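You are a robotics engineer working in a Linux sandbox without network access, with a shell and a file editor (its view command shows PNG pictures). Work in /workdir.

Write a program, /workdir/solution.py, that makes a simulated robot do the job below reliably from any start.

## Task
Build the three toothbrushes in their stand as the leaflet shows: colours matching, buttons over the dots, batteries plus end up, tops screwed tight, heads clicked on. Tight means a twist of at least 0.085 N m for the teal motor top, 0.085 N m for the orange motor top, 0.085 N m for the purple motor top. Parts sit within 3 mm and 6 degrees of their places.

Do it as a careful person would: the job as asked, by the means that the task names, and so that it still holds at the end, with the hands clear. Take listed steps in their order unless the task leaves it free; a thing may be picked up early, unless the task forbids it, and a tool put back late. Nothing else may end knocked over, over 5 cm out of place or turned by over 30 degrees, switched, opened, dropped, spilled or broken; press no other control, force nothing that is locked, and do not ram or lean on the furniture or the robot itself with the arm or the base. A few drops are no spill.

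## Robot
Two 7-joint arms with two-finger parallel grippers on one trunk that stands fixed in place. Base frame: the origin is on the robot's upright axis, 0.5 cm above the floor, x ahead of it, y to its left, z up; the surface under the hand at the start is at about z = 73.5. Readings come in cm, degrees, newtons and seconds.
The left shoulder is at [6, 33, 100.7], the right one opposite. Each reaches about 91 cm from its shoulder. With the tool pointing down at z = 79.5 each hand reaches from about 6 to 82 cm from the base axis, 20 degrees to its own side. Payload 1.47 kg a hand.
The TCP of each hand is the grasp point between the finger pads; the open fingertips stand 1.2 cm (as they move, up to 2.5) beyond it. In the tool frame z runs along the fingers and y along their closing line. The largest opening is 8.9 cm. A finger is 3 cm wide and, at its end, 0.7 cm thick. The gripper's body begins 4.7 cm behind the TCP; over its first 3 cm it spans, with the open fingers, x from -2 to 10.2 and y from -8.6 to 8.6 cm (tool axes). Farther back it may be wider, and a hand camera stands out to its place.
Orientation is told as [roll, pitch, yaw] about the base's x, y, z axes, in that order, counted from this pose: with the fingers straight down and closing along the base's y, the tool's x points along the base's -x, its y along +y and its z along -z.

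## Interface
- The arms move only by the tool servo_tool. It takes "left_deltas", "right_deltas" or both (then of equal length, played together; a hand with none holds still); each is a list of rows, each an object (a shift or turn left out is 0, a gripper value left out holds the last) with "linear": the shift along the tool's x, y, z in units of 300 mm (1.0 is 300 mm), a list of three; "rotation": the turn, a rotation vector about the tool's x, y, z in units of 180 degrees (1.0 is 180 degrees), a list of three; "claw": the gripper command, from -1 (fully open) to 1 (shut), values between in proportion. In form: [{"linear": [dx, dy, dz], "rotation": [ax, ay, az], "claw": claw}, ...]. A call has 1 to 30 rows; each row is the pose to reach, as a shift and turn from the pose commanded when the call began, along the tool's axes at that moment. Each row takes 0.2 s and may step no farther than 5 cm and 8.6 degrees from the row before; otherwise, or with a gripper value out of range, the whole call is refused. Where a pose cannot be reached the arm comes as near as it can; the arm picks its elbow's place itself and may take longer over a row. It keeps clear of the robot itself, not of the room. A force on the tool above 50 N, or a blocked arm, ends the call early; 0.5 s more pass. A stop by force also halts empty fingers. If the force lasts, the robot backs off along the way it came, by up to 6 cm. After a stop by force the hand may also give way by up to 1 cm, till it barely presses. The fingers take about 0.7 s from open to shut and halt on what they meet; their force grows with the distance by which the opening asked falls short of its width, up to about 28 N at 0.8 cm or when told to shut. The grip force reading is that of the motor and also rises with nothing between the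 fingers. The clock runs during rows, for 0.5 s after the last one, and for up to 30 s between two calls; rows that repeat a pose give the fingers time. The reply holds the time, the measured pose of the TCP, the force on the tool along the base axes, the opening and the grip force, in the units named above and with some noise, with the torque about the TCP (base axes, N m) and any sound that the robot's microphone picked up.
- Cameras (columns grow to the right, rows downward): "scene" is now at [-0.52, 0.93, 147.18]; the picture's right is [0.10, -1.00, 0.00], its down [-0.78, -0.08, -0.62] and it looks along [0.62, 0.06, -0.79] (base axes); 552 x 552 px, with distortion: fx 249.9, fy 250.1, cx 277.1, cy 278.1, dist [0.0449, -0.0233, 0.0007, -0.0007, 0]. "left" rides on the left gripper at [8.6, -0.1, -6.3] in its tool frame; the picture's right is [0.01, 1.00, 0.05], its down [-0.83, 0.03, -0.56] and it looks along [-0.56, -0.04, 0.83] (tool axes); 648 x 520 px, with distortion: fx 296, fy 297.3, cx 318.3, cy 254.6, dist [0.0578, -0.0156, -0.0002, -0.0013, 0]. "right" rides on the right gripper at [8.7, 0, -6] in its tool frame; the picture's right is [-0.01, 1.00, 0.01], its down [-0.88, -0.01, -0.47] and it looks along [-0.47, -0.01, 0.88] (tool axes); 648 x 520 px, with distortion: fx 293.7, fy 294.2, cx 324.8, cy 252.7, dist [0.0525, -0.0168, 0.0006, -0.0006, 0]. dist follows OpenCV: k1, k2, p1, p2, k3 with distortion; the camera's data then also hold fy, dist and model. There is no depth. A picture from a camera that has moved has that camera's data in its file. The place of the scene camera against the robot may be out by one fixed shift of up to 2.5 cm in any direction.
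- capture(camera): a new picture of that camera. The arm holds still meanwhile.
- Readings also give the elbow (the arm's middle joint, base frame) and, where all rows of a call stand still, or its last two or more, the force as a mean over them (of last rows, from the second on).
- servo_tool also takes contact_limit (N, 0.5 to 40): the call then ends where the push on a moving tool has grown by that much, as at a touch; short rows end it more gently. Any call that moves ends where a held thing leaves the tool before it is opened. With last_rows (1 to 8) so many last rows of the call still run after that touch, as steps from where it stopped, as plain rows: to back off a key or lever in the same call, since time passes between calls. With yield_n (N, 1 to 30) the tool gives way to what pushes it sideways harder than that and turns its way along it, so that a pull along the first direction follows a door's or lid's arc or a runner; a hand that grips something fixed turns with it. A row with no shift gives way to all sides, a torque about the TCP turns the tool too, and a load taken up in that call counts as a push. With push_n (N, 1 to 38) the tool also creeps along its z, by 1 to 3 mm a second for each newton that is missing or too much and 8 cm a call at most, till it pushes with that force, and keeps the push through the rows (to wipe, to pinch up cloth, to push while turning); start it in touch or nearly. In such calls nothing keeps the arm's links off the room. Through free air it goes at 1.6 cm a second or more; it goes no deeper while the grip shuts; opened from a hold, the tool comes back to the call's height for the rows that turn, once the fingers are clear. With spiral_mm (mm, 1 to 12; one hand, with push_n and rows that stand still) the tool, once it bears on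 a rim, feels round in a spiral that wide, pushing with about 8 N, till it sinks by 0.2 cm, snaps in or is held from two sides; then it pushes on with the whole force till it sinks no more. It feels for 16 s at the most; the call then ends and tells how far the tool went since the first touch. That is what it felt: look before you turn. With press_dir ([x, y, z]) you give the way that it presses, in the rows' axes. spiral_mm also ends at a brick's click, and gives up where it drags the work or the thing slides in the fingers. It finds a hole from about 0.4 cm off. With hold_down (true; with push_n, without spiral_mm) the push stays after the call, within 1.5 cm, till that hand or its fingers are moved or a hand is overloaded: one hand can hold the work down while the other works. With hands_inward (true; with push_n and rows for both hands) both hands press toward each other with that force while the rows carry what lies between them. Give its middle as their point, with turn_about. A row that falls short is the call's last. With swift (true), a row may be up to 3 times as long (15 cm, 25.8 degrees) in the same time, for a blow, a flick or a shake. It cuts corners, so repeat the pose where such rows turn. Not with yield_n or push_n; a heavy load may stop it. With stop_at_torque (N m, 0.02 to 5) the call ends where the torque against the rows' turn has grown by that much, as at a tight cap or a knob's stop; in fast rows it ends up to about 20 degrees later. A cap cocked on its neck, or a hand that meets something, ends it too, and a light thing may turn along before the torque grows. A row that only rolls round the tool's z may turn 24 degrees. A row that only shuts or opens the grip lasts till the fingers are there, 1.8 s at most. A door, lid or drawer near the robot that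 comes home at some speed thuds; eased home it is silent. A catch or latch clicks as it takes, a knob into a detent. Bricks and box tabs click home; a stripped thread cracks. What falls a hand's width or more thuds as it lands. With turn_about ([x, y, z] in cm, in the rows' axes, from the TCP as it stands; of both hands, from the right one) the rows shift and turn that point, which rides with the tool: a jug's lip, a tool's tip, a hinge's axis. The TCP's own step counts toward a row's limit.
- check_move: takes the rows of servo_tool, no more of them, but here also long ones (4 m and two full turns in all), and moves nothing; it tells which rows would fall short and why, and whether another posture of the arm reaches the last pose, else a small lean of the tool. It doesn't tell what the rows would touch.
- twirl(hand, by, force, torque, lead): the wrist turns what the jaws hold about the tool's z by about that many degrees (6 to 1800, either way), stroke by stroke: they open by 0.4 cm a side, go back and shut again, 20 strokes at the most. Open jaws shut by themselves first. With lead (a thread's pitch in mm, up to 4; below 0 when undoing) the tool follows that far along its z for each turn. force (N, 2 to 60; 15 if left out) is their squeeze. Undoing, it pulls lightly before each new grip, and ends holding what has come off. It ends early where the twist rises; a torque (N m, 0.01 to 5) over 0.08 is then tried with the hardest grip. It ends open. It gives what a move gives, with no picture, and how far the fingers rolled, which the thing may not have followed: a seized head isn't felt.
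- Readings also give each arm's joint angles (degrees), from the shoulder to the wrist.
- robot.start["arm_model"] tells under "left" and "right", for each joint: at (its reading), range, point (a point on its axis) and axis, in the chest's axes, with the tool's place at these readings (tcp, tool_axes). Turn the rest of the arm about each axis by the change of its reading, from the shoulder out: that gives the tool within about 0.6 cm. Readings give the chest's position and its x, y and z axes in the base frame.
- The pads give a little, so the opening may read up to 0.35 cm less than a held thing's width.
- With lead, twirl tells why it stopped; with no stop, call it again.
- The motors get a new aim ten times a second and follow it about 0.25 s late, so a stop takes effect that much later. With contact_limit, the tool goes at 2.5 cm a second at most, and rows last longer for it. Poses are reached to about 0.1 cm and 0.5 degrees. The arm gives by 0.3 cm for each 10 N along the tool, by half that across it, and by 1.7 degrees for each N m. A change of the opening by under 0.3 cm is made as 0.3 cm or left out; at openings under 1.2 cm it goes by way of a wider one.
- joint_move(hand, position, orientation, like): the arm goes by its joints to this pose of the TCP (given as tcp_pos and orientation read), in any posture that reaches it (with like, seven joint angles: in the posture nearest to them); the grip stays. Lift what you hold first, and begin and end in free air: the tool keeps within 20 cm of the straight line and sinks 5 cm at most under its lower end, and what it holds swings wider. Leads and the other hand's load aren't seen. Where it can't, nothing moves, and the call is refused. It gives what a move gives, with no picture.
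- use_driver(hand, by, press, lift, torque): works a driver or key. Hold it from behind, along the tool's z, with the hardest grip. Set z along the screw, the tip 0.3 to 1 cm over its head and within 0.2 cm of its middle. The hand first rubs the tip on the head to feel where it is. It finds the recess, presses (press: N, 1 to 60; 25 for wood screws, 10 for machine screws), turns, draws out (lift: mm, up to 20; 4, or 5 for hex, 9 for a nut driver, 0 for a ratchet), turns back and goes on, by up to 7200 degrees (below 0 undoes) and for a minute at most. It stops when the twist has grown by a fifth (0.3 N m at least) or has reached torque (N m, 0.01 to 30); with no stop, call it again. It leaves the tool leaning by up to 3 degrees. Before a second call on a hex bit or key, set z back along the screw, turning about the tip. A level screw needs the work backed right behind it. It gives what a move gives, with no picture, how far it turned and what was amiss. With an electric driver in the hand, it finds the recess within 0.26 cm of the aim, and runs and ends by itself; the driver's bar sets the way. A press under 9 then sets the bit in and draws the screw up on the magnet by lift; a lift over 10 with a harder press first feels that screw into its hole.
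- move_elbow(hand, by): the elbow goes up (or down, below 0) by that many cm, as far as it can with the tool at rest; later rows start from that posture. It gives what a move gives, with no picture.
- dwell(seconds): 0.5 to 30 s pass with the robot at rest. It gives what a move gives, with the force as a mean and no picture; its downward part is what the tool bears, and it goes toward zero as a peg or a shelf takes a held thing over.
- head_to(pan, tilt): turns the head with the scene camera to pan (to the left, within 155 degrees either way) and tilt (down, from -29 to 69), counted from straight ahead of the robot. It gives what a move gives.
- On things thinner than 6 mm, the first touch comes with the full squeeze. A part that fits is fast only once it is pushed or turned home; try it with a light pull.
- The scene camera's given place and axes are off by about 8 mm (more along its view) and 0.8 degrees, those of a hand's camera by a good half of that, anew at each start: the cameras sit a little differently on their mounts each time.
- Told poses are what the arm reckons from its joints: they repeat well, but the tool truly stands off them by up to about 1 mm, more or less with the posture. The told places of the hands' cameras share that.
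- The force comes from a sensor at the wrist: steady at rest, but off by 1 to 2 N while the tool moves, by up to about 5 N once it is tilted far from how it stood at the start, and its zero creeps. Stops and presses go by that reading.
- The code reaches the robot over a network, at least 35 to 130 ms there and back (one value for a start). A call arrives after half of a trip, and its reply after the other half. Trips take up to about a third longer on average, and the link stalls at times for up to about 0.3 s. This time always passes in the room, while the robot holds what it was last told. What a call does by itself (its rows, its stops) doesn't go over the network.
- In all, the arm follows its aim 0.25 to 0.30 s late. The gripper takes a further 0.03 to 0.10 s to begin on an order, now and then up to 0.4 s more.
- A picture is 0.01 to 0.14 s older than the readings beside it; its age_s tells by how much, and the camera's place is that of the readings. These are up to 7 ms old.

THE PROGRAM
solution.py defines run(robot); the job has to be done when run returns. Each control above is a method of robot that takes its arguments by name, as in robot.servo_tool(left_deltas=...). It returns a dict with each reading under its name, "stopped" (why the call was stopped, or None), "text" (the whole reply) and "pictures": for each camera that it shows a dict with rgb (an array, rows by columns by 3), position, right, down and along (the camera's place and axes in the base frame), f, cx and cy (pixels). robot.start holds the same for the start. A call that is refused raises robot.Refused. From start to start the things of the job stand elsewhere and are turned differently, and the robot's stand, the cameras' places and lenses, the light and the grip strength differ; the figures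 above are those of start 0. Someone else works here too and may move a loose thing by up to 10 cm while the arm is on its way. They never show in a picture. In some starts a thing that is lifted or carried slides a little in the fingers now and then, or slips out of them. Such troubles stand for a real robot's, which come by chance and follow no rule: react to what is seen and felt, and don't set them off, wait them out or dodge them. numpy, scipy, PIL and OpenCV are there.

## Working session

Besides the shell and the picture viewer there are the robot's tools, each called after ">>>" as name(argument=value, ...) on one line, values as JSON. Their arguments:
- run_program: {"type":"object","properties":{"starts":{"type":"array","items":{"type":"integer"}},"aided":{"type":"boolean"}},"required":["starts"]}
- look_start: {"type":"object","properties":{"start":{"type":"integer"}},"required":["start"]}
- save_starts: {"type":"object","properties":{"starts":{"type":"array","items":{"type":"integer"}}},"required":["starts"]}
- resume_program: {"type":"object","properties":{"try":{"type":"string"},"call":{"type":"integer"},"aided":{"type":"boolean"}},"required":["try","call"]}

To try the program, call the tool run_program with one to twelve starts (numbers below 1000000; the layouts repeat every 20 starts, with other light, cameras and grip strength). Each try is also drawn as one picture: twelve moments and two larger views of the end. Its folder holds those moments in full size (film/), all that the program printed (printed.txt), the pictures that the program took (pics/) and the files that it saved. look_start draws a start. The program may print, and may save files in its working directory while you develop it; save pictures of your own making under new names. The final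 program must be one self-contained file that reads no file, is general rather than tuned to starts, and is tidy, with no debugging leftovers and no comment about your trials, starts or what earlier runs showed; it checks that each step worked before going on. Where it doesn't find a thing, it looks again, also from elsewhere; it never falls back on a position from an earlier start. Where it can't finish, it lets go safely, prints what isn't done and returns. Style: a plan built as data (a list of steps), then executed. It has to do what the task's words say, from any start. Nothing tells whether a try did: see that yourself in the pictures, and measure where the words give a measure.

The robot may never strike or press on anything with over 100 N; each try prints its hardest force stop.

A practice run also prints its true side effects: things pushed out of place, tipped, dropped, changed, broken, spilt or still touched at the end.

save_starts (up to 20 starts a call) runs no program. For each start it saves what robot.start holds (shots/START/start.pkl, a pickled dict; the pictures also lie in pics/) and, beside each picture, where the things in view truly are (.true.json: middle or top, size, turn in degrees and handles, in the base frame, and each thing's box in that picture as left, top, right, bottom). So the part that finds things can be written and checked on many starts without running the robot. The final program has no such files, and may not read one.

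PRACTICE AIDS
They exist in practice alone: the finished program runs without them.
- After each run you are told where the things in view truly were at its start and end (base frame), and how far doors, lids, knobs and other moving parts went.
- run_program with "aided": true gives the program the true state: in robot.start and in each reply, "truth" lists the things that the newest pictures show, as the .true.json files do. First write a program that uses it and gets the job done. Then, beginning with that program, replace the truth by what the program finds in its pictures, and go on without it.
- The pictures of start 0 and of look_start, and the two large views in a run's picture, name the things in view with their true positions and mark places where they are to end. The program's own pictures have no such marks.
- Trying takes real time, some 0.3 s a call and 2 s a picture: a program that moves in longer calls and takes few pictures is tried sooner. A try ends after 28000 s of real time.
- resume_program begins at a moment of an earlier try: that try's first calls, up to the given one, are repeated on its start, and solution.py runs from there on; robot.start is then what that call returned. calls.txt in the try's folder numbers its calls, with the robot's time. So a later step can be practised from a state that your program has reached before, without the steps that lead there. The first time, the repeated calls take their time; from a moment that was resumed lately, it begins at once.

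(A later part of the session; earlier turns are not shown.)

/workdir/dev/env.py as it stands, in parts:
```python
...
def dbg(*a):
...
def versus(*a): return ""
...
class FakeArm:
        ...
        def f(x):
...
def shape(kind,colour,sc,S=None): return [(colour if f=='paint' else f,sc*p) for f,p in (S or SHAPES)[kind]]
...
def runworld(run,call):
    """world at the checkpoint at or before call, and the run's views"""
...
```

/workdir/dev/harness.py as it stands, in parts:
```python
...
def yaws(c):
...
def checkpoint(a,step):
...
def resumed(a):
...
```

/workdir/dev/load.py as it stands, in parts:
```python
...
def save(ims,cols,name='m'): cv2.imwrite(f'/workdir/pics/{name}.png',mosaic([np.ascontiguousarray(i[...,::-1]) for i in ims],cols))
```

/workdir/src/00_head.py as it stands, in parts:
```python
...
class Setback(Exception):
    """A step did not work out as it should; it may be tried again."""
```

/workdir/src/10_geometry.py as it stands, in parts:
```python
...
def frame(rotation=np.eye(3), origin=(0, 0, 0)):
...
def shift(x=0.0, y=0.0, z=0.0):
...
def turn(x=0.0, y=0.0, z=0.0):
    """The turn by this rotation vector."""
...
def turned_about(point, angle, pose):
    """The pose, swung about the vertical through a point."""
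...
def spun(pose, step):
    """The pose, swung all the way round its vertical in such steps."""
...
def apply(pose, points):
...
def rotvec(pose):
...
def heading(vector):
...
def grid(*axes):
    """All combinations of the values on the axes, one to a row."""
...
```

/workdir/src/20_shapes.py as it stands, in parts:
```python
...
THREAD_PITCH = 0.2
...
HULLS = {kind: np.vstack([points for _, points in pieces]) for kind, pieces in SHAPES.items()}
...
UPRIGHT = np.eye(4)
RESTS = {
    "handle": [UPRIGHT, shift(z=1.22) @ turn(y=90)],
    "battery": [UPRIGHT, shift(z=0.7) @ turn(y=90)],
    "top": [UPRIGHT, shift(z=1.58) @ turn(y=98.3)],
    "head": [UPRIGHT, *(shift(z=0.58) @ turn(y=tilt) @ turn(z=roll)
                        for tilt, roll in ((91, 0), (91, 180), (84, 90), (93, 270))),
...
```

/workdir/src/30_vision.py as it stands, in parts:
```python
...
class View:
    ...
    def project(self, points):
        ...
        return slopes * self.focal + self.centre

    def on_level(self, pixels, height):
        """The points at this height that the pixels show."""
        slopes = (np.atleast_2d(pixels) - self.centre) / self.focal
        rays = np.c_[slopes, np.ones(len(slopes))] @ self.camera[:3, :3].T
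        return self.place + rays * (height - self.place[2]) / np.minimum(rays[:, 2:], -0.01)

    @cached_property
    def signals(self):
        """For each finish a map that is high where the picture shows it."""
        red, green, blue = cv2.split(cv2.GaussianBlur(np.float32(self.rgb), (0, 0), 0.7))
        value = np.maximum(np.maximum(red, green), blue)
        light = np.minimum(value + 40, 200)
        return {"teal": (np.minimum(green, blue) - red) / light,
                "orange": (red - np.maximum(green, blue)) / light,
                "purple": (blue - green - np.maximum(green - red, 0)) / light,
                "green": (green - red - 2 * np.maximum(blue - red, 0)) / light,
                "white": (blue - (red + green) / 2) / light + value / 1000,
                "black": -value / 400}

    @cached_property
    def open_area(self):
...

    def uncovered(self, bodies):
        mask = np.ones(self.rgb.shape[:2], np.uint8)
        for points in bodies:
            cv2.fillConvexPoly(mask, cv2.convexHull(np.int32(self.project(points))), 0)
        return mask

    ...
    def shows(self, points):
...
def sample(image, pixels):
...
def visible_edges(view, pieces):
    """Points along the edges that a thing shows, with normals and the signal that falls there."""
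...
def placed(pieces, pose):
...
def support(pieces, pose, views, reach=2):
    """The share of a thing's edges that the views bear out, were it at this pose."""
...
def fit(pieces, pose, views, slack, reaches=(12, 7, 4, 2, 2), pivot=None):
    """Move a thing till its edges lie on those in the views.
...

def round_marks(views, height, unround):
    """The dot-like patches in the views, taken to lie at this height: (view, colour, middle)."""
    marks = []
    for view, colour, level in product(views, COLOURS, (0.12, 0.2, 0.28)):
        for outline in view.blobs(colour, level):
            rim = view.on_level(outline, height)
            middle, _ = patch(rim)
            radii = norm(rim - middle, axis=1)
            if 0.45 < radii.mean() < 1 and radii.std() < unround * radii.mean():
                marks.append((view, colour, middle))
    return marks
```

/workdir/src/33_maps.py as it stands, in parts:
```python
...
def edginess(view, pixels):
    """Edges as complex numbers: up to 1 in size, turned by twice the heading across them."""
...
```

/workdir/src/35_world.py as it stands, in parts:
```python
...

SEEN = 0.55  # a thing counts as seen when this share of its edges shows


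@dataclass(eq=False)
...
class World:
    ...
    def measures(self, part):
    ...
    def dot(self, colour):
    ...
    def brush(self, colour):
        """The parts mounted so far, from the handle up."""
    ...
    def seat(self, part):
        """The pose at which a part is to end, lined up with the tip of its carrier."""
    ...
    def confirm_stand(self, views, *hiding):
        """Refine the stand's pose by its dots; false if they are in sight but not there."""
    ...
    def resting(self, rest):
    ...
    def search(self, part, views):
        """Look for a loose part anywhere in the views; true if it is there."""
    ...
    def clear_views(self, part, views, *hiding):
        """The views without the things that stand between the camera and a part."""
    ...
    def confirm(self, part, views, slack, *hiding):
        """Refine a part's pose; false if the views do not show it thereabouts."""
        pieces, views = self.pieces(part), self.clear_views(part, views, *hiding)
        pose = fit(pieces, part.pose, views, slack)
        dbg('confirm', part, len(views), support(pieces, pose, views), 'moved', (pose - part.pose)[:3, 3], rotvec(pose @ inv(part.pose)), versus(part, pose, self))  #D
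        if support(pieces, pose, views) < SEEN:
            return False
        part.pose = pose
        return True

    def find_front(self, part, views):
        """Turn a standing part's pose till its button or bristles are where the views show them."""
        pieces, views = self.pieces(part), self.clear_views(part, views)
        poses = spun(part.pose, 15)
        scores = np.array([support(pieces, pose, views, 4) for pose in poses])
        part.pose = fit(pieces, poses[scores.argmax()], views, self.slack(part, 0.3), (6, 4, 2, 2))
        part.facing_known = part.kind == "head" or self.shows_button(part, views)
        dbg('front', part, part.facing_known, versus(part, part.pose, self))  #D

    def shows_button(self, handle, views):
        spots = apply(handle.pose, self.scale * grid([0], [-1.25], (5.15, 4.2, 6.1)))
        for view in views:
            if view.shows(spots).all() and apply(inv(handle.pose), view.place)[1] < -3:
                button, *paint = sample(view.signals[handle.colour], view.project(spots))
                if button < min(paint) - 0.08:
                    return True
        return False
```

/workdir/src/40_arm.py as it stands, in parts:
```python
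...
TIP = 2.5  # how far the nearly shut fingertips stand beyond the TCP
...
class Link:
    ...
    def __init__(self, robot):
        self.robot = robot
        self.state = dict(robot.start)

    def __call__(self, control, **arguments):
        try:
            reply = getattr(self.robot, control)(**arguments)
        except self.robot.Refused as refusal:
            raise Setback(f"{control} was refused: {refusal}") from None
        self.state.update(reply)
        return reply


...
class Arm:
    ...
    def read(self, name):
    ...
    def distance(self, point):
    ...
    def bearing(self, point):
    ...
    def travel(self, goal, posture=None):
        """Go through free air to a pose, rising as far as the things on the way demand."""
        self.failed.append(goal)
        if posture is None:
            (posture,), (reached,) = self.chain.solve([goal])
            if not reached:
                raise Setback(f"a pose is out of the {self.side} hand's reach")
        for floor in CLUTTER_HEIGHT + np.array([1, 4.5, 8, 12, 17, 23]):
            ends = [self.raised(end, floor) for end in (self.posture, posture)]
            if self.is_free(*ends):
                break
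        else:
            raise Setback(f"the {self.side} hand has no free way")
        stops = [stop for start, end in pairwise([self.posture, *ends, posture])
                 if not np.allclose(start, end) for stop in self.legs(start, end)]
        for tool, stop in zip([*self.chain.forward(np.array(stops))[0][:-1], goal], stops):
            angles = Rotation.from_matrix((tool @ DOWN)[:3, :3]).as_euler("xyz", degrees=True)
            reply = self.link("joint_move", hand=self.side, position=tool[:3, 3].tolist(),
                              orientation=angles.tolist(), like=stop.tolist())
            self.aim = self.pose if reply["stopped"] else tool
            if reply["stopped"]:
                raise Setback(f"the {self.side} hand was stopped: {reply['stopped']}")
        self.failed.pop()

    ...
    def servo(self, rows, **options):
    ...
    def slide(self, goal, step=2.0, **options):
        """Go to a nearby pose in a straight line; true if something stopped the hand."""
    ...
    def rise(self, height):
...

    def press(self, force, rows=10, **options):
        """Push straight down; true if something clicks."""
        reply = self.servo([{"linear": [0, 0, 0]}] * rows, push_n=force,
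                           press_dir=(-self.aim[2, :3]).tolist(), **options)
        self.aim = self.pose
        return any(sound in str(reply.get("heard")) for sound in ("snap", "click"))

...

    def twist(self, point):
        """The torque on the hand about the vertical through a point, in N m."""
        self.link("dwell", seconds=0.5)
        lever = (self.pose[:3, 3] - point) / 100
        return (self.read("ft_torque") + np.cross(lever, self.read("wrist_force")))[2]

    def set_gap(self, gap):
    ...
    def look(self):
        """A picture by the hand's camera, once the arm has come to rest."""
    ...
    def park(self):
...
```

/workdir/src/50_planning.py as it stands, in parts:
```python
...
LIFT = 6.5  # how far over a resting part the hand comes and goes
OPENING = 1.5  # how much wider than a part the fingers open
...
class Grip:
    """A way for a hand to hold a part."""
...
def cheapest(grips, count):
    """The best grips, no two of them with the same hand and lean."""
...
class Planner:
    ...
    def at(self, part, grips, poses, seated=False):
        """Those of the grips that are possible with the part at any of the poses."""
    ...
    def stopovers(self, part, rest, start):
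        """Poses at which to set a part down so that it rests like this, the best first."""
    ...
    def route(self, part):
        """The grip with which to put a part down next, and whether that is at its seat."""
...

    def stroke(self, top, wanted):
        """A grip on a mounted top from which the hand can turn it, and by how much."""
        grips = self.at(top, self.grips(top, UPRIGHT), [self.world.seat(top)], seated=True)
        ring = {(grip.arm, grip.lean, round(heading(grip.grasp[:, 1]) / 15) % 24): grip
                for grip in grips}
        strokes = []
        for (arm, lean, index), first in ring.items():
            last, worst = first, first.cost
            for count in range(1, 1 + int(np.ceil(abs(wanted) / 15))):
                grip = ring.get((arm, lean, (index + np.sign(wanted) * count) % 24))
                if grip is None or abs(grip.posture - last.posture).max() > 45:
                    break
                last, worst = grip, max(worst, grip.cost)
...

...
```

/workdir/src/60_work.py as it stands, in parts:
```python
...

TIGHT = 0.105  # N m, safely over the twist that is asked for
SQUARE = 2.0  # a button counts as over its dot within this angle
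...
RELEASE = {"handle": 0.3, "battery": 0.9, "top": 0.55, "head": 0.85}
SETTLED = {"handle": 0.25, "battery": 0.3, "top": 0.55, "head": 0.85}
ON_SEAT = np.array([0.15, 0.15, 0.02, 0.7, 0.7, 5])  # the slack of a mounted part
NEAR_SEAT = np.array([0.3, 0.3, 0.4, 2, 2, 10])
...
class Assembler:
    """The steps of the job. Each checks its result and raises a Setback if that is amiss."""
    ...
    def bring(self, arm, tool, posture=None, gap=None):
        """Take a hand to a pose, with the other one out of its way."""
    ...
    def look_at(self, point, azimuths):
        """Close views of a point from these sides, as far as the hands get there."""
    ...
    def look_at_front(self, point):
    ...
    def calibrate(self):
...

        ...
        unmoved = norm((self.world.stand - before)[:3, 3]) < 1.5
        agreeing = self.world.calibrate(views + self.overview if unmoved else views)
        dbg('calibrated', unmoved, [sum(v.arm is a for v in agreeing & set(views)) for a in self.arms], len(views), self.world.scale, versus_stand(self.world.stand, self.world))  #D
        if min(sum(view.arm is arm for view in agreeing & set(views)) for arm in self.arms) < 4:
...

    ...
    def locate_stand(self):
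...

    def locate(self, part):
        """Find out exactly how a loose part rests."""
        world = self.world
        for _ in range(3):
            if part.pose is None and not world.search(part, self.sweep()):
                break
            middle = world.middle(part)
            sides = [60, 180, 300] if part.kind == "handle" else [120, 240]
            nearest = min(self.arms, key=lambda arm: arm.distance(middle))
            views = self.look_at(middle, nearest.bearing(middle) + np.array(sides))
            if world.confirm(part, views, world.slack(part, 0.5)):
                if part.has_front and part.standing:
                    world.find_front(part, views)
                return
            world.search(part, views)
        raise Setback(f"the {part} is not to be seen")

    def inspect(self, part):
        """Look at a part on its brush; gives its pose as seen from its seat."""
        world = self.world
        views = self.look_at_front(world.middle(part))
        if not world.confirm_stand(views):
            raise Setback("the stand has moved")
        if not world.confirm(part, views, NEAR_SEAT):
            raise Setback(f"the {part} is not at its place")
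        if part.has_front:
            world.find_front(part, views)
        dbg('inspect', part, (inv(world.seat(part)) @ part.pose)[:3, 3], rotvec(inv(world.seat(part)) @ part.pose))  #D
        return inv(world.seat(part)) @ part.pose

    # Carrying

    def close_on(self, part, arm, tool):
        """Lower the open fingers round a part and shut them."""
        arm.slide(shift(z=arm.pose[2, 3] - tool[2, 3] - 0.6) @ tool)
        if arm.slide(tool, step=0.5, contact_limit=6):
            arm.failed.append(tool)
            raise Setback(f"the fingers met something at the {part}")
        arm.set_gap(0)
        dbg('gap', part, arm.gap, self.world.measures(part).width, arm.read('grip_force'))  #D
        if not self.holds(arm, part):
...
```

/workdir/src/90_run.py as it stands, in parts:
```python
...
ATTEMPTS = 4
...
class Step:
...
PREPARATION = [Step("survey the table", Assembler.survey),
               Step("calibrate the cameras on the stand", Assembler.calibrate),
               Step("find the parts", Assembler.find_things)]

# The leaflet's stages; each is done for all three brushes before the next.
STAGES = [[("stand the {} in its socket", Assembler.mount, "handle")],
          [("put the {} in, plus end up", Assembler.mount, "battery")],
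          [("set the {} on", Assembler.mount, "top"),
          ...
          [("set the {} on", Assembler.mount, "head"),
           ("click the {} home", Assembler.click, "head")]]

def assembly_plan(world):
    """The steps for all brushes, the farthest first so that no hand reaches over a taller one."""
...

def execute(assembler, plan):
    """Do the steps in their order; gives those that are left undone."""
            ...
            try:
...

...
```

View /workdir/pics/m.png

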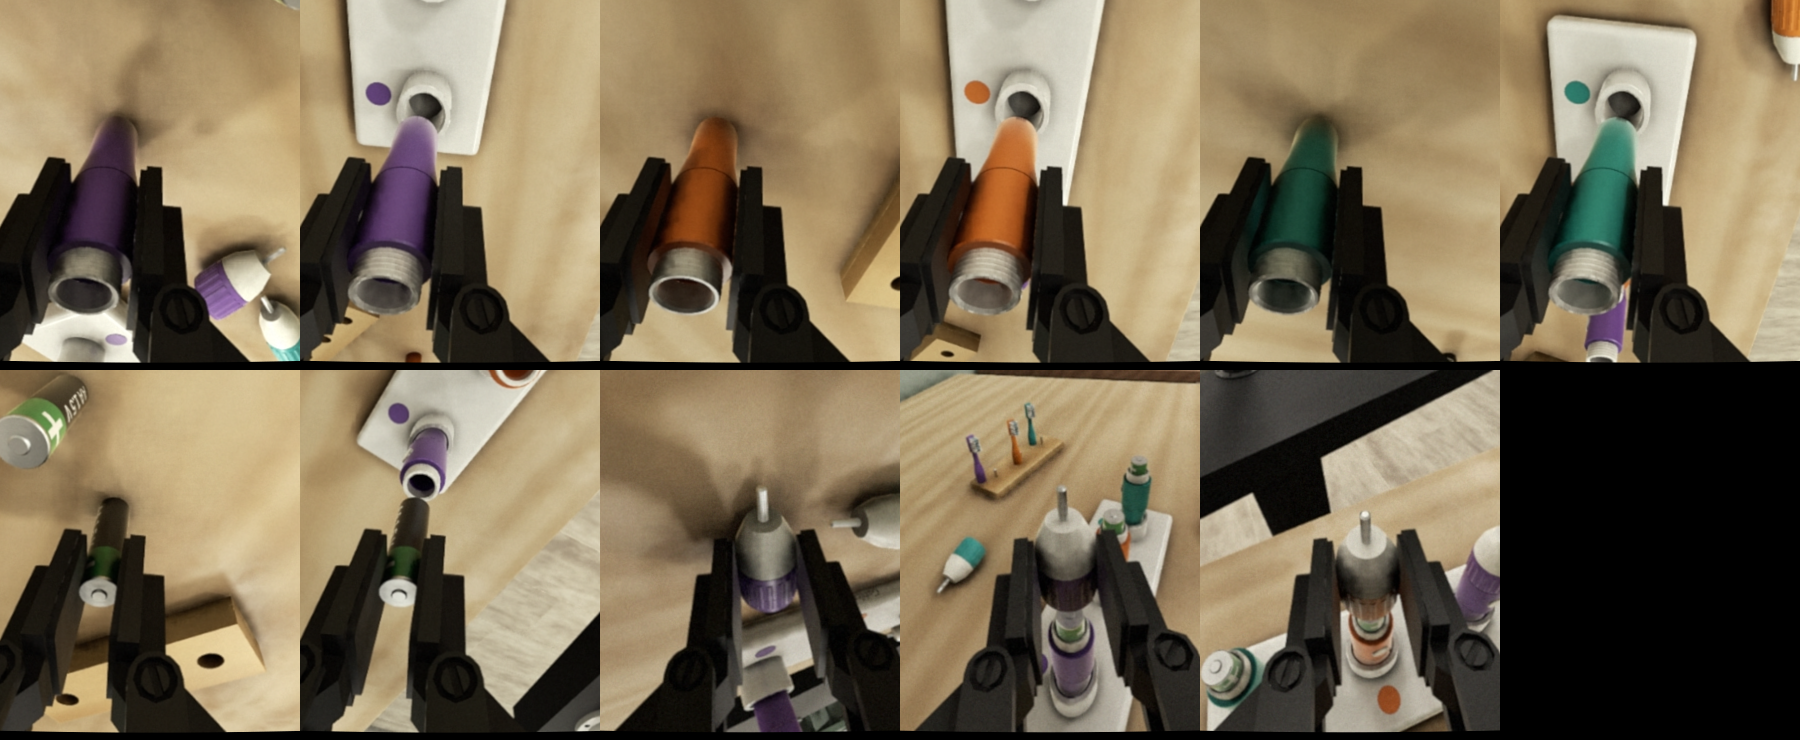

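```bash
cd /workdir && cat > ed.py <<'E'
def sub(f,a,b):
    p='/workdir/src/'+[x for x in __import__('os').listdir('/workdir/src') if x.startswith(f)][0] if f[0].isdigit() else f
    s=open(p).read(); assert s.count(a)==1,(s.count(a),a); open(p,'w').write(s.replace(a,b))
def between(f,a,z,b):
    """replace from a up to (not including) z"""
    p='/workdir/src/'+[x for x in __import__('os').listdir('/workdir/src') if x.startswith(f)][0]
    s=open(p).read(); assert s.count(a)==1,(s.count(a),a); i=s.index(a); j=s.index(z,i+1) if z else len(s); open(p,'w').write(s[:i]+b+s[j:])
E
python3 - <<'E'
from ed import *
# arm
sub('40','''        self.link("dwell", seconds=0.5)
        self.aim = self.pose
        return View''','''        self.link("dwell", seconds=0.5)
        return View''')
sub('40','''        self.state = dict(robot.start)
''','''        self.state = dict(robot.start)
        self.clicks = 0  # how many the microphone has picked up
''')
sub('40','''        self.state.update(reply)
''','''        self.state.update(reply)
        self.clicks += any(sound in str(reply.get("heard")) for sound in ("snap", "click"))
''')
between('40','    def press(self','    def twist(','''    def press(self, force, rows=12, **options):
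        """Push straight down."""
        self.servo([{"linear": [0, 0, 0]}] * rows, push_n=force,
                   press_dir=(-self.aim[2, :3]).tolist(), **options)
        self.aim = self.pose

    def swing(self, point, angle, step, **options):
        """Turn about the vertical through a point, along a thread; gives the angle turned."""
        start, up = self.pose, self.aim[2, :3]
        angles = np.linspace(0, angle, 1 + int(np.ceil(abs(angle) / step)))[1:]
        rows = [{"linear": (up * THREAD_PITCH * part / 360 / 30).tolist(),
                 "rotation": (up * part / 180).tolist()} for part in angles]
        reply = self.servo(rows, turn_about=apply(inv(self.aim), point).tolist(), **options)
        goal = shift(z=THREAD_PITCH * angle / 360) @ turned_about(point, angle, self.aim)
        self.aim = self.pose if reply["stopped"] else goal
        return rotvec(self.pose @ inv(start))[2]

''')
sub('40','CLUTTER_HEIGHT + np.array([1, 4.5, 8, 12, 17, 23])','(8.7, 13, 17, 22, 28)')
# vision
sub('30','''    def uncovered(self, bodies):''','''    @cached_property
    def edges(self):
        """The edginess of the picture, with its real and imaginary parts as two channels."""
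        edges = edginess(self, np.indices(self.rgb.shape[1::-1]).T)
        return np.float32(np.dstack([edges.real, edges.imag]))

    def uncovered(self, bodies):''')
sub('30','''def round_marks(''','''def slippage(pieces, before, after):
    """The move that a held thing has made between two views; all is in the tool's frame."""
    points, normals, _ = visible_edges(before, placed(pieces, before.tool))
    asides = normals[:, None] * np.arange(-3, 3.1, 0.5)[:, None]
    edges = sample(before.edges, before.project(points)[:, None] + asides)
    strongest = np.arange(len(points)), norm(edges, axis=2).argmax(1)
    points, asides, edges = apply(inv(before.tool), points), asides[strongest], edges[strongest]

    def likeness(move, shifts):
        pixels = after.project(apply(after.tool, apply(move, points) + shifts[:, None]))
        return (sample(after.edges, pixels + asides) * edges).sum((1, 2)) / (1 + (edges ** 2).sum())

    shifts = 0.06 * grid(range(-16, 17), [0], range(-22, 23))
    best = (likeness(np.eye(4), np.zeros((1, 3)))[0] + 0.08, np.eye(4))
    slippage.dbg = [best[0] - 0.08, 0]  #D
    for angle in range(-16, 17):
        swivel = shift(z=TIP - 1) @ turn(y=angle) @ shift(z=1 - TIP)
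        scores = likeness(swivel, shifts) - norm(shifts, axis=1) / 20 - abs(angle) / 200
        slippage.dbg[1] = max(slippage.dbg[1], scores.max())  #D
        if scores.max() > best[0]:
            best = (scores.max(), shift(*shifts[scores.argmax()]) @ swivel)
    return best[1]


def round_marks(''')
# world
sub('35','''edges shows
''','''edges shows
STILL_THERE = 0.4  # the same for a mounted part, which is half hidden by its neighbours
''')
sub('35','''        if support(pieces, pose, views) < SEEN:
            return False
        part.pose = pose''','''        if support(pieces, pose, views) < (STILL_THERE if part.mounted else SEEN):
            return False
        part.pose = pose''')
between('35','    def find_front(',None,'''    def find_front(self, part, views):
        """Turn a standing part's pose till its button or bristles are where the views show them."""
        def shows_front(pose):
            return part.kind == "head" or any(self.shows_button(part, pose, view) for view in views)

        pieces, views = self.pieces(part), self.clear_views(part, views)
        pose = max(spun(part.pose, 15),
                   key=lambda pose: support(pieces, pose, views, 4) + shows_front(pose))
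        part.pose = fit(pieces, pose, views, self.slack(part, 0.3), (6, 4, 2, 2))
        part.facing_known = shows_front(part.pose)
        dbg('front', part, part.facing_known, versus(part, part.pose, self))  #D

    def shows_button(self, handle, pose, view):
        spots = apply(pose, self.scale * grid([0], [-1.25], (5.15, 4.2, 6.1)))
        button, *paint = sample(view.signals[handle.colour], view.project(spots))
        in_sight = view.shows(spots).all() and apply(inv(pose), view.place)[1] < -3
        return in_sight and button < min(paint) - 0.08
''')
# planning
sub('50','''    def stroke(self, top, wanted):
        """A grip on a mounted top from which the hand can turn it, and by how much."""
        grips = self.at(top, self.grips(top, UPRIGHT), [self.world.seat(top)], seated=True)
        ring = {(grip.arm, grip.lean, round(heading(grip.grasp[:, 1]) / 15) % 24): grip
                for grip in grips}
''','''    def way_out(self, arm):
        """The grip with which a hand can set down what it holds."""
        grip = Grip(arm, 0, inv(arm.hold), 0)
        for rest in RESTS[arm.held.kind]:
            poses = self.stopovers(arm.held, self.world.resting(rest), arm.pose[:3, 3])
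            if grips := self.at(arm.held, [grip], poses):
                return cheapest(grips, 1)[0]
        raise Setback(f"there is no place to set the {arm.held} down")

    def on_brush(self, part):
        """The possible grips on the uppermost part of a brush."""
        pose = part.pose if part.has_front else self.world.seat(part)
        pose = shift(*pose[:3, 3]) @ turn(z=heading(pose[:, 0]))
        if grips := self.at(part, self.grips(part, UPRIGHT), [pose], seated=True):
            return grips
        raise Setback(f"no hand gets at the {part}")

    def stroke(self, top):
        """A grip on a mounted top from which the hand can screw it down, and by what angle."""
        ring = {(grip.arm, grip.lean, round(heading(grip.grasp[:, 1]) / 15) % 24): grip
                for grip in self.on_brush(top)}
''')
sub('50','''            for count in range(1, 1 + int(np.ceil(abs(wanted) / 15))):
                grip = ring.get((arm, lean, (index + np.sign(wanted) * count) % 24))''','''            for count in range(1, 11):
                grip = ring.get((arm, lean, (index - count) % 24))''')
# work
sub('60','TIGHT = 0.105  # N m, safely over the twist that is asked for','''SNUG, TIGHT = 0.06, 0.14  # N m; the second is safely over the twist that is asked for
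WIND_UP = 25.0  # how far a handle turns in its socket under that twist''')
sub('60','''        agreeing = self.world.calibrate(views + self.overview if unmoved else views)
''','''        if not unmoved:
            self.overview = self.sweep()
        agreeing = self.world.calibrate(views + self.overview)
''')
between('60','    def locate(self, part):',None,'''    def locate(self, part):
        """Find out exactly how a loose part rests; false if it is nowhere on the table."""
        world = self.world
        for _ in range(3):
            if part.pose is None and not world.search(part, self.sweep()):
                break
            middle = world.middle(part)
            sides = [60, 180, 300] if part.kind == "handle" else [120, 240]
            nearest = min(self.arms, key=lambda arm: arm.distance(middle))
            views = self.look_at(middle, nearest.bearing(middle) + np.array(sides))
            if world.confirm(part, views, world.slack(part, 0.5)):
                if part.has_front and part.standing:
                    world.find_front(part, views)
                return True
            world.search(part, views)
        return False

    def inspect(self, part):
        """Look at a part on its brush; gives its pose as seen from its seat, or None."""
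        world = self.world
        views = self.look_at_front(world.middle(part))
        if not world.confirm_stand(views):
            raise Setback("the stand has moved")
        if not world.confirm(part, views, NEAR_SEAT):
            return None
        if part.has_front:
            world.find_front(part, views)
        dbg('inspect', part, (inv(world.seat(part)) @ part.pose)[:3, 3], rotvec(inv(world.seat(part)) @ part.pose))  #D
        return inv(world.seat(part)) @ part.pose

    def is_seated(self, part):
        """Find a part, on the table or on its brush; true if it sits there as it should."""
        if not part.mounted:
            if self.locate(part):
                return False
            part.pose, part.mounted = self.world.seat(part), True
        off = self.inspect(part)
        if off is None:
            part.pose, part.mounted = None, False
            raise Setback(f"the {part} is not to be seen")
        return off[2, 3] < SETTLED[part.kind] and (not part.has_front or abs(rotvec(off)[2]) < 20)

    # Carrying

    def close_on(self, part, arm, tool):
        """Lower the open fingers round a part and shut them."""
        arm.slide(shift(z=arm.pose[2, 3] - tool[2, 3] - 0.6) @ tool)
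        if arm.slide(tool, step=0.5, contact_limit=6):
            arm.failed.append(tool)
            raise Setback(f"the fingers met something at the {part}")
        arm.set_gap(0)
        dbg('gap', part, arm.gap, self.world.measures(part).width, arm.read('grip_force'))  #D
        if not self.holds(arm, part):
            raise Setback(f"the fingers missed the {part}")

    def holds(self, arm, part):
        return abs(arm.gap - self.world.measures(part).width) < 0.6

    def release(self, arm):
        arm.set_gap(arm.gap + OPENING)
        arm.held = None
        arm.rise(LIFT - 1)

    def pick(self, part, grip):
        world, arm = self.world, grip.arm
        self.bring(arm, grip.hover, grip.posture, world.measures(part).width + OPENING)
        slack = [0.15, 0.15, 0, 0, 0, 0 if part.standing else 3]
        if not world.confirm(part, [arm.look()], np.array(slack)):
            raise Setback(f"the {part} has moved")
        self.close_on(part, arm, part.pose @ grip.grasp)
        arm.held, arm.hold, arm.hold_view = part, inv(grip.grasp), arm.look()
        part.pose, part.mounted = None, False
        dbg('gripped', versus(part, arm.pose @ arm.hold, world))  #D
        arm.rise(grip.lift)
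        if not self.holds(arm, part):
            raise Setback(f"the {part} slipped out of the fingers")

    def check_hold(self, arm):
        """See whether the held part is still there, and how far it has slid; gives the view."""
        view = arm.look()
        if not self.holds(arm, arm.held):
            raise Setback(f"the {arm.held} slipped out of the fingers")
        move = slippage(placed(self.world.pieces(arm.held), arm.hold), arm.hold_view, view)
        dbg('hold' if np.allclose(move, np.eye(4)) else 'SLID', arm.held, np.array(slippage.dbg), (move @ arm.hold - arm.hold)[:3, 3], rotvec(move)[1], 'before', versus(arm.held, arm.pose @ arm.hold, self.world), 'after', versus(arm.held, arm.pose @ move @ arm.hold, self.world))  #D
        arm.hold, arm.hold_view = move @ arm.hold, view
        return view

    def put(self, part, grip, seated):
        """Carry the held part to its seat or to a spot on the table, and let go of it there."""
        world, arm = self.world, grip.arm
        self.bring(arm, grip.hover, grip.posture)
        view, clicks = self.check_hold(arm), arm.link.clicks
        goal, mouth, allowed = grip.pose.copy(), 0, 0.4
        if seated:
            load = apply(arm.pose @ arm.hold, world.scale * HULLS[part.kind])
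            carrier = world.carrier(part)
            if not (world.confirm(carrier, [view], ON_SEAT, load) if carrier
                    else world.confirm_stand([view], load)):
                raise Setback(f"the seat of the {part} has moved")
            goal[:3, 3] = world.seat(part)[:3, 3]
            mouth, allowed = world.measures(part).sunk, RELEASE[part.kind]
        tool = goal @ inv(arm.hold)
        arm.slide(shift(z=mouth + 0.7) @ tool, step=0.5, contact_limit=6)
        arm.slide(shift(z=allowed - 0.5) @ tool, step=0.15, contact_limit=5)
        dbg('lowered', part, (arm.pose - tool)[:3, 3], arm.read('wrist_force'), versus(part, arm.pose @ arm.hold, world))  #D
        if seated and arm.pose[2, 3] - tool[2, 3] > allowed and self.holds(arm, part):
            arm.press(10, rows=3, spiral_mm=3)
            dbg('SPIRAL', part, (arm.pose - tool)[:3, 3], arm.read('wrist_force'))  #D
        if arm.pose[2, 3] - tool[2, 3] > allowed or not self.holds(arm, part):
            arm.failed.append(tool)
            raise Setback(f"the {part} did not go down to its place")
        part.pose, part.mounted = goal, seated
        if seated and part.kind == "head":
            arm.press(30)
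            part.clicked = arm.link.clicks > clicks
            dbg('pressed', part, part.clicked, (arm.pose - tool)[:3, 3], arm.read('wrist_force'))  #D
        self.release(arm)

    def mount(self, part):
        for _ in range(5):
            if self.is_seated(part):
                return
            grip, seated = self.planner.route(part)
            self.pick(part, grip.before)
            self.put(part, grip, seated)
        raise Setback(f"the {part} is not seated")

    # Screwing and clicking

    def approach(self, part, grip, gap):
        """Bring a hand over the uppermost part of a brush; gives the part's pose, set upright."""
        world, arm = self.world, grip.arm
        self.bring(arm, shift(z=2) @ grip.hover, grip.posture, world.measures(part).width + OPENING)
        if not world.confirm(part, [arm.look()], ON_SEAT):
            raise Setback(f"the {part} has moved")
        waist = np.array([0, 0, world.measures(part).grip_standing + 1])
        return frame(grip.pose[:3, :3], apply(part.pose, waist) - waist)

    def seize(self, part, grip):
        """Take hold of the uppermost part of a brush; gives a point on its axis."""
        pose = self.approach(part, grip, None)
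        self.close_on(part, grip.arm, pose @ grip.grasp)
        return pose[:3, 3]

    def tighten(self, top):
        grip, sweep = self.planner.stroke(top)
        dbg('stroke', grip.arm.side, grip.lean, sweep, grip.cost)  #D
        arm, pose = grip.arm, self.approach(top, grip, None)
        axis = pose[:3, 3]
        idle = arm.twist(axis)
        self.close_on(top, arm, pose @ grip.grasp)
        snug = False
        for _ in range(1200 // sweep):
            turned = 0 if snug else -arm.swing(axis, -sweep, 5, stop_at_torque=SNUG)
            while turned < sweep - 3:
                turned -= arm.swing(axis, -2.5, 1.25)
                twist = arm.twist(axis) - idle
                dbg('turn', turned, twist, arm.read('wrist_force'), yaws(top.colour))  #D
                snug = twist > SNUG
                if twist > TIGHT:
                    unwound = arm.swing(axis, WIND_UP, 1, stop_at_torque=twist + SNUG)
                    dbg('back', unwound, yaws(top.colour))  #D
                    top.pose = self.world.seat(top)
                    self.release(arm)
                    if unwound < WIND_UP - 3:
                        raise Setback(f"the brush jammed in its socket and may have loosened its top")
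                    return
            dbg('stroke done', turned, arm.read('wrist_force'), yaws(top.colour))  #D
            arm.set_gap(arm.gap + 1)
            arm.swing(axis, turned, 8)
            arm.set_gap(0)
        raise Setback(f"the {top} does not get tight")

    def square(self, handle):
        """Turn a brush in its socket till its button is over the dot."""
        uppermost = self.world.brush(handle.colour)[-1]
        for _ in range(4):
            off = self.inspect(handle)
            if off is None or not handle.facing_known or abs(rotvec(off)[2]) > WIND_UP:
                raise Setback(f"the button of the {handle} is not to be seen")
            if abs(rotvec(off)[2]) < SQUARE:
                return
            grip, = cheapest(self.planner.on_brush(uppermost), 1)
            grip.arm.swing(self.seize(uppermost, grip), -rotvec(off)[2], 1, stop_at_torque=SNUG)
            dbg('squared', yaws(handle.colour))  #D
            self.release(grip.arm)
        raise Setback(f"the button of the {handle} is not over its dot")

    def click(self, head):
        """Press on a head with the fingertips, unless it clicked as it was set on."""
        if head.clicked:
            return
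        grip, = cheapest(self.planner.on_brush(head), 1)
        arm, pose = grip.arm, self.approach(head, grip, None)
        tip = apply(head.pose, [0, 0, self.world.measures(head).length])
        tool = frame((pose @ grip.grasp)[:3, :3], tip) @ shift(z=-TIP)
        clicks = arm.link.clicks
        arm.slide(shift(z=1) @ tool)
        arm.set_gap(0)
        arm.slide(shift(z=-1) @ tool, step=0.15, contact_limit=5)
        arm.press(38, rows=20)
        dbg('fingertips', arm.link.clicks > clicks, (arm.pose - tool)[:3, 3], arm.read('wrist_force'))  #D
        arm.rise(3)
        head.clicked = arm.link.clicks > clicks
        off = self.inspect(head)
        if off is None or off[2, 3] > (0.35 if head.clicked else 0.12):
            raise Setback(f"the {head} did not click")

    # After a setback

    def free_hands(self):
        """Take the hands away from the work, and set down what they carry."""
        for arm in self.arms:
            if arm.held and self.holds(arm, arm.held):
                arm.rise(LIFT - 1)
            elif not arm.parked:
                self.release(arm)
        if self.world.extent is not None:
            self.locate_stand()
        for arm in self.arms:
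            if arm.held:
                self.put(arm.held, self.planner.way_out(arm), seated=False)
''')
sub('60','def approach(self, part, grip, gap):','def approach(self, part, grip):')
s=open('src/60_work.py').read().replace(', grip, None)',', grip)'); open('src/60_work.py','w').write(s)
sub('90','''Assembler.click, "head")]]''','''Assembler.click, "head")],
          [("see that the button of the {} is still over its dot", Assembler.square, "handle")]]''')
between('90','def execute(',None,'''def attempt(assembler, step):
    """Try a step a few times; true once it is done."""
    for repeat in range(ATTEMPTS):
        try:
            if repeat:
                assembler.free_hands()
            step.action(assembler, *step.arguments)
            return True
        except Setback as setback:
            dbg('SETBACK', setback)  #D
            print(f"Could not {step.words}: {setback}.")
    return False


def execute(assembler, plan):
    """Do the steps in their order; gives those that are left undone."""
    for index, step in enumerate(plan):
        checkpoint(assembler, step)  #D
        if not attempt(assembler, step):
            attempt(assembler, LET_GO)
            return plan[index:]
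    return []


def run(robot):
    assembler = Assembler(robot)
    if resumed(assembler): return execute(assembler, resumed(assembler))  #D
    undone = execute(assembler, PREPARATION) or execute(assembler, assembly_plan(assembler.world))
    undone += execute(assembler, [WITHDRAW])
    print("Not done: " + "; ".join(step.words for step in undone) if undone else "All done.")
''')
sub('90','''

# The leaflet's''','''
LET_GO = Step("let go", Assembler.free_hands)
WITHDRAW = Step("take the hands clear", Assembler.withdraw)

# The leaflet's''')
open('src/60_work.py','a').write('''
    def withdraw(self):
        for arm in self.arms:
            arm.park()
''')
E
cat > /tmp/s.py <<'E'
from env import *
import time
np.set_printoptions(precision=2,suppress=True)
w,V=runworld('020',78)
for kind,col,a,bs in (('handle','purple',97,(100,104)),('handle','orange',134,(137,142)),('handle','teal',175,(178,183)),('battery','purple',210,(213,216)),('battery','orange',242,(245,249)),('top','purple',312,(315,321)),('top','orange',431,(434,439))):
    p=w.parts[kind,col]; pc=placed(w.pieces(p),inv(V[a].tool)@p.pose)
    for b in bs:
        t=time.time(); m=slippage(pc,V[a],V[b]); print(kind,b,np.array(slippage.dbg),m[:3,3],rotvec(m),time.time()-t)
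E
./py /tmp/s.py; cat dev/plantest.py
```

```text
handle 100 [0.85 0.85] [0. 0. 0.] [0. 0. 0.] 0.4170546531677246
handle 104 [0.63 0.66] [0. 0. 0.] [0. 0. 0.] 0.39093661308288574
handle 137 [0.56 0.75] [0.   0.   0.06] [0. 0. 0.] 0.468778133392334
handle 142 [0.62 0.64] [0. 0. 0.] [0. 0. 0.] 0.38971590995788574
handle 178 [0.9  0.91] [0. 0. 0.] [0. 0. 0.] 0.44259047508239746
handle 183 [0.49 0.7 ] [ 0.03  0.   -0.12] [ 0. -1.  0.] 0.417142391204834
battery 213 [0.93 0.93] [0. 0. 0.] [0. 0. 0.] 0.24528884887695312
battery 216 [0.68 0.87] [-0.15  0.    0.18] [0. 1. 0.] 0.22105646133422852
battery 245 [0.86 0.95] [ 0.    0.   -0.06] [0. 0. 0.] 0.24946379661560059
battery 249 [0.72 0.82] [-0.06  0.    0.  ] [0. 0. 0.] 0.23586201667785645
top 315 [0.57 0.57] [0. 0. 0.] [0. 0. 0.] 0.31003594398498535
top 321 [0.68 0.72] [0. 0. 0.] [0. 0. 0.] 0.2848057746887207
top 434 [0.45 0.56] [-0.06  0.    0.  ] [0. 0. 0.] 0.3076770305633545
top 439 [0.34 0.37] [0. 0. 0.] [0. 0. 0.] 0.4261510372161865
import sys,time; sys.path.insert(0,'/workdir/dev')
from env import *
ALL=pickle.load(open('/workdir/dev/layouts.pkl','rb'))
class R: Refused=Exception
for s in map(int,sys.argv[1:]):
    r=R(); r.start=ALL[s][0]; A=Assembler(r); w=A.world
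    d,m=pickle.load(open(f'/tmp/w{s}.pkl','rb')); F=d.pop('parts'); w.__dict__.update(d)
    for k,p in w.parts.items():
        p.pose=F[k]; p.facing_known=True
        if k[0]=='handle': p.pose=tpose([t for t in ALL[s][1] if t['name']==k[1]+' toothbrush handle'][0])
    pts=w.obstacles(); w.extent=cv2.convexHull(np.float32(pts[pts[:,2]<w.table+2,:2]))
    o=[]; t0=time.time()
    for kind in SHAPES:
        o.append('|'+kind[:3])
        for c in sorted(COLOURS,key=lambda c:-w.socket(c)[0,3]):
            p=w.parts[kind,c]; x=''
            try:
                for i in range(4):
                    g,seated=A.planner.route(p); x+=f'{g.arm.side[0].upper()}{g.lean}'+(f'({g.cost:.0f})' if g.cost>3 else '')+'>'*(not seated)
                    p.pose,p.mounted=g.pose,seated
                    if seated: break
                if kind=='top':
                    g,sw=A.planner.stroke(p,-150)
                    if g.lean or sw<150: x+=f'~{g.lean}/{sw}'
                    if not A.planner.vantage(w.middle(w.parts['handle',c]),heading(-w.stand[:,1])): x+='NOVIEW'
            except Setback as e: x+='FAIL!!!'; p.pose,p.mounted=w.seat(p),True
            o.append(x)
    print(s,*o,round(time.time()-t0),flush=True)
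```

```bash
cd /workdir && python3 - <<'E'
from ed import *
sub('30','''    return best[1]


def round_marks''','''    return best[1] if norm(apply(best[1], points) - points, axis=1).max(initial=0) > 0.25 else np.eye(4)


def round_marks''')
sub('dev/plantest.py','stroke(p,-150)','stroke(p)')
sub('dev/plantest.py',"x+='FAIL!!!';","x+=f'FAIL!!!({e})';")
E
./py plantest.py 14 15; ./py - <<'E'
from env import *
ALL=pickle.load(open('/workdir/dev/layouts.pkl','rb'))
for t in ALL[14][1]: print(t['name'],t['centre'],t['yaw'])
E
ls runs/018_start14/pics | head -20; ls shots/14/pics
```

```text
14 |han L0>R-15 R15 R0 |bat R15 R0 R0 |top R65~15/135 FAIL!!!(no hand can take the orange brush's top) R65~0/120 |hea R15 R0 R0 16
15 |han L0 L0 R0 |bat L0 L0 L0 |top R75 L-65~0/120 L65~0/120 |hea L0 R65(7)>L0 R0 20
toothbrush stand [67.2, -14.8, 76.1] -155.0
teal toothbrush handle [50.9, 25.2, 78.0] -20.0
toothbrush battery [44.1, -7.7, 76.8] -120.0
orange toothbrush handle [54.9, 24.4, 78.0] 97.0
toothbrush battery [58.7, 8.3, 76.8] -122.0
purple toothbrush handle [41.8, 1.7, 78.0] -81.0
toothbrush battery [57.8, 14.9, 76.8] 96.0
teal motor top [46.8, -20.3, 75.5] -111.0
teal brush head [71.4, -40.9, 78.8] -54.0
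orange motor top [66.3, -24.8, 75.5] 180.0
orange brush head [67.1, -36.9, 78.8] -57.0
purple motor top [56.8, -27.6, 75.5] 148.0
purple brush head [66.3, -31.1, 78.8] -61.0
peg block [68.5, -36.9, 75.5] -61.0
battery block [70.0, 20.4, 75.2] -141.0
leaflet [95.9, -12.0, 87.6] -95.0
000_left.json
000_left.png
000_right.json
000_right.png
000_scene.json
000_scene.png
006_left.json
006_left.png
010_left.json
010_left.png
013_left.json
013_left.png
017_left.json
017_left.png
020_left.json
020_left.png
024_left.json
024_left.png
030_right.json
030_right.png
000_left.json
000_left.png
000_left.true.json
000_right.json
000_right.png
000_right.true.json
000_scene.json
000_scene.png
000_scene.true.json
```

```bash
cd /workdir && ./py - <<'E'
from env import *
w,arms,V=world(14)
p=np.array([66.3,-24.8,75.5])
vs=sorted([v for v in V if v.shows(p).all()],key=lambda v:norm(v.place-p))[:3]
save([v.rgb for v in vs],3)
E
```

```text
(no output)
```

View /workdir/pics/m.png

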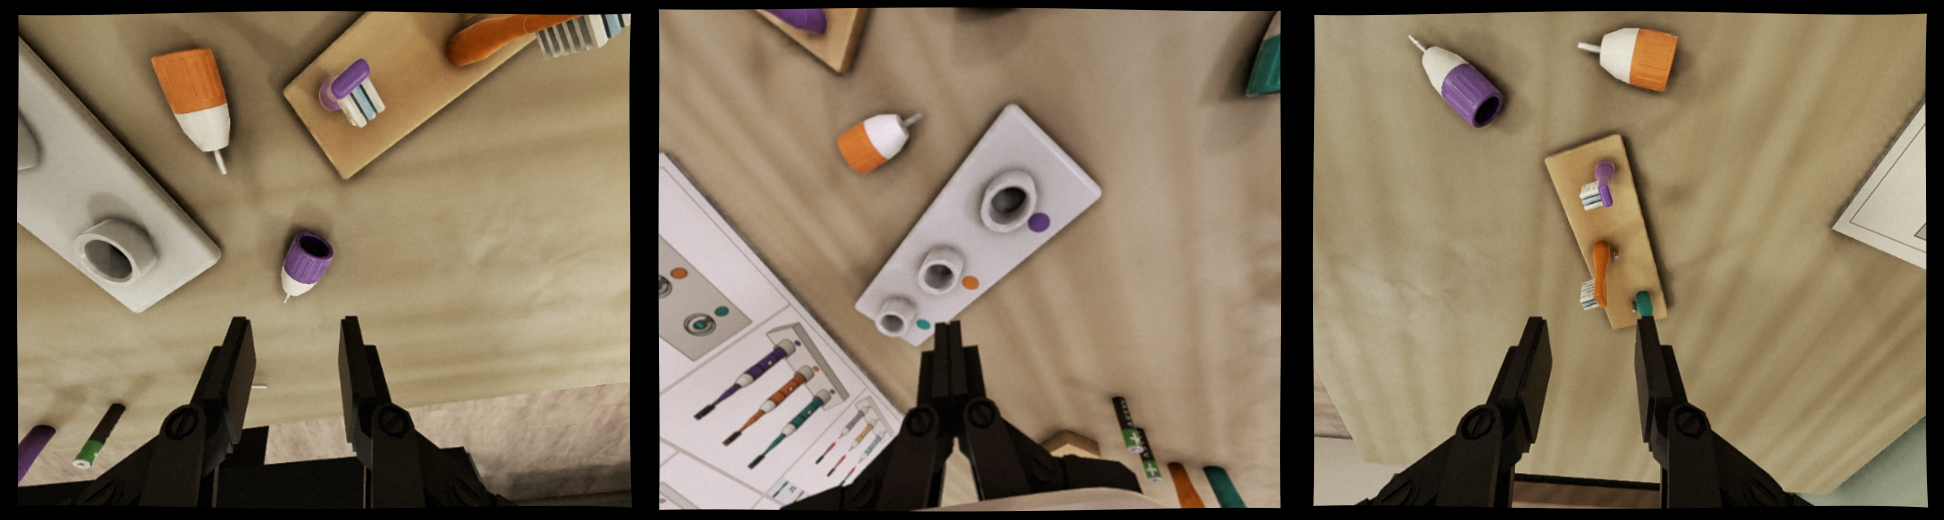

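```bash
cd /workdir && ./py - <<'E'
from env import *
ALL=pickle.load(open('/workdir/dev/layouts.pkl','rb'))
for t in ALL[15][1]: print(t['name'],t['centre'],t['yaw'])
import json
for s in (19,39,59,100019,1,21):
    try:
        T=json.load(open(f'/workdir/shots/{s}/pics/000_scene.true.json')); T=T if isinstance(T,list) else T['things']
        print(s,[(t['name'][:9]+t['name'][-4:],t['centre'][:2],t['yaw']) for t in T if 'head' in t['name'] or 'stand' in t['name'] or 'top' in t['name']])
    except Exception as e: print(s,e)
E
```

```text
toothbrush stand [46.8, 7.5, 75.2] -1.0
teal toothbrush handle [37.9, 22.6, 77.1] -74.0
toothbrush battery [42.6, 29.6, 75.9] -121.0
orange toothbrush handle [34.7, 42.1, 77.1] -93.0
toothbrush battery [58.3, 39.3, 75.9] -49.0
purple toothbrush handle [40.1, 36.7, 77.1] 43.0
toothbrush battery [58.5, 23.3, 75.9] 120.0
teal motor top [44.5, -7.7, 74.6] 8.0
teal brush head [44.1, -20.2, 78.0] -48.0
orange motor top [56.6, -14.2, 74.6] -172.0
orange brush head [45.2, -22.7, 78.0] -27.0
purple motor top [59.1, -20.5, 74.6] 39.0
purple brush head [39.1, -19.6, 78.0] -26.0
battery block [51.6, 30.8, 74.4] -80.0
peg block [42.6, -21.1, 74.7] -40.0
leaflet [77.6, 14.6, 86.8] -73.0
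19 [('toothbrustand', [71.8, -5.1], 12.0), ('teal moto top', [55.6, -26.2], 52.0), ('teal brushead', [65.8, -23.9], -99.0), ('orange mo top', [51.2, -16.0], -128.0), ('orange brhead', [68.7, -21.4], -116.0), ('purple mo top', [64.2, -34.8], -107.0), ('purple brhead', [71.5, -16.3], -123.0)]
39 [('toothbrustand', [71.8, -5.1], 12.0), ('teal moto top', [55.6, -26.2], 52.0), ('teal brushead', [65.8, -23.9], -99.0), ('orange mo top', [51.2, -16.0], -128.0), ('orange brhead', [68.7, -21.4], -116.0), ('purple mo top', [64.2, -34.8], -107.0), ('purple brhead', [71.5, -16.3], -123.0)]
59 [('toothbrustand', [71.8, -5.1], 12.0), ('teal moto top', [55.6, -26.2], 52.0), ('teal brushead', [65.8, -23.9], -99.0), ('orange mo top', [51.2, -16.0], -128.0), ('orange brhead', [68.7, -21.4], -116.0), ('purple mo top', [64.2, -34.8], -107.0), ('purple brhead', [71.5, -16.3], -123.0)]
100019 [('toothbrustand', [71.8, -5.1], 12.0), ('teal moto top', [55.6, -26.2], 52.0), ('teal brushead', [65.8, -23.9], -99.0), ('orange mo top', [51.2, -16.0], -128.0), ('orange brhead', [68.7, -21.4], -116.0), ('purple mo top', [64.2, -34.8], -107.0), ('purple brhead', [71.5, -16.3], -123.0)]
1 [('toothbrustand', [56.6, 14.8], 167.0), ('teal moto top', [60.1, 5.2], -105.0), ('teal brushead', [48.3, -18.1], -102.0), ('orange mo top', [49.8, -4.5], 166.0), ('orange brhead', [46.5, -26.6], -106.0), ('purple mo top', [66.4, -33.3], 47.0), ('purple brhead', [45.2, -23.4], -107.0)]
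21 [('toothbrustand', [56.6, 14.8], 167.0), ('teal moto top', [60.1, 5.2], -105.0), ('teal brushead', [48.3, -18.1], -102.0), ('orange mo top', [49.8, -4.5], 166.0), ('orange brhead', [46.5, -26.6], -106.0), ('purple mo top', [66.4, -33.3], 47.0), ('purple brhead', [45.2, -23.4], -107.0)]
```

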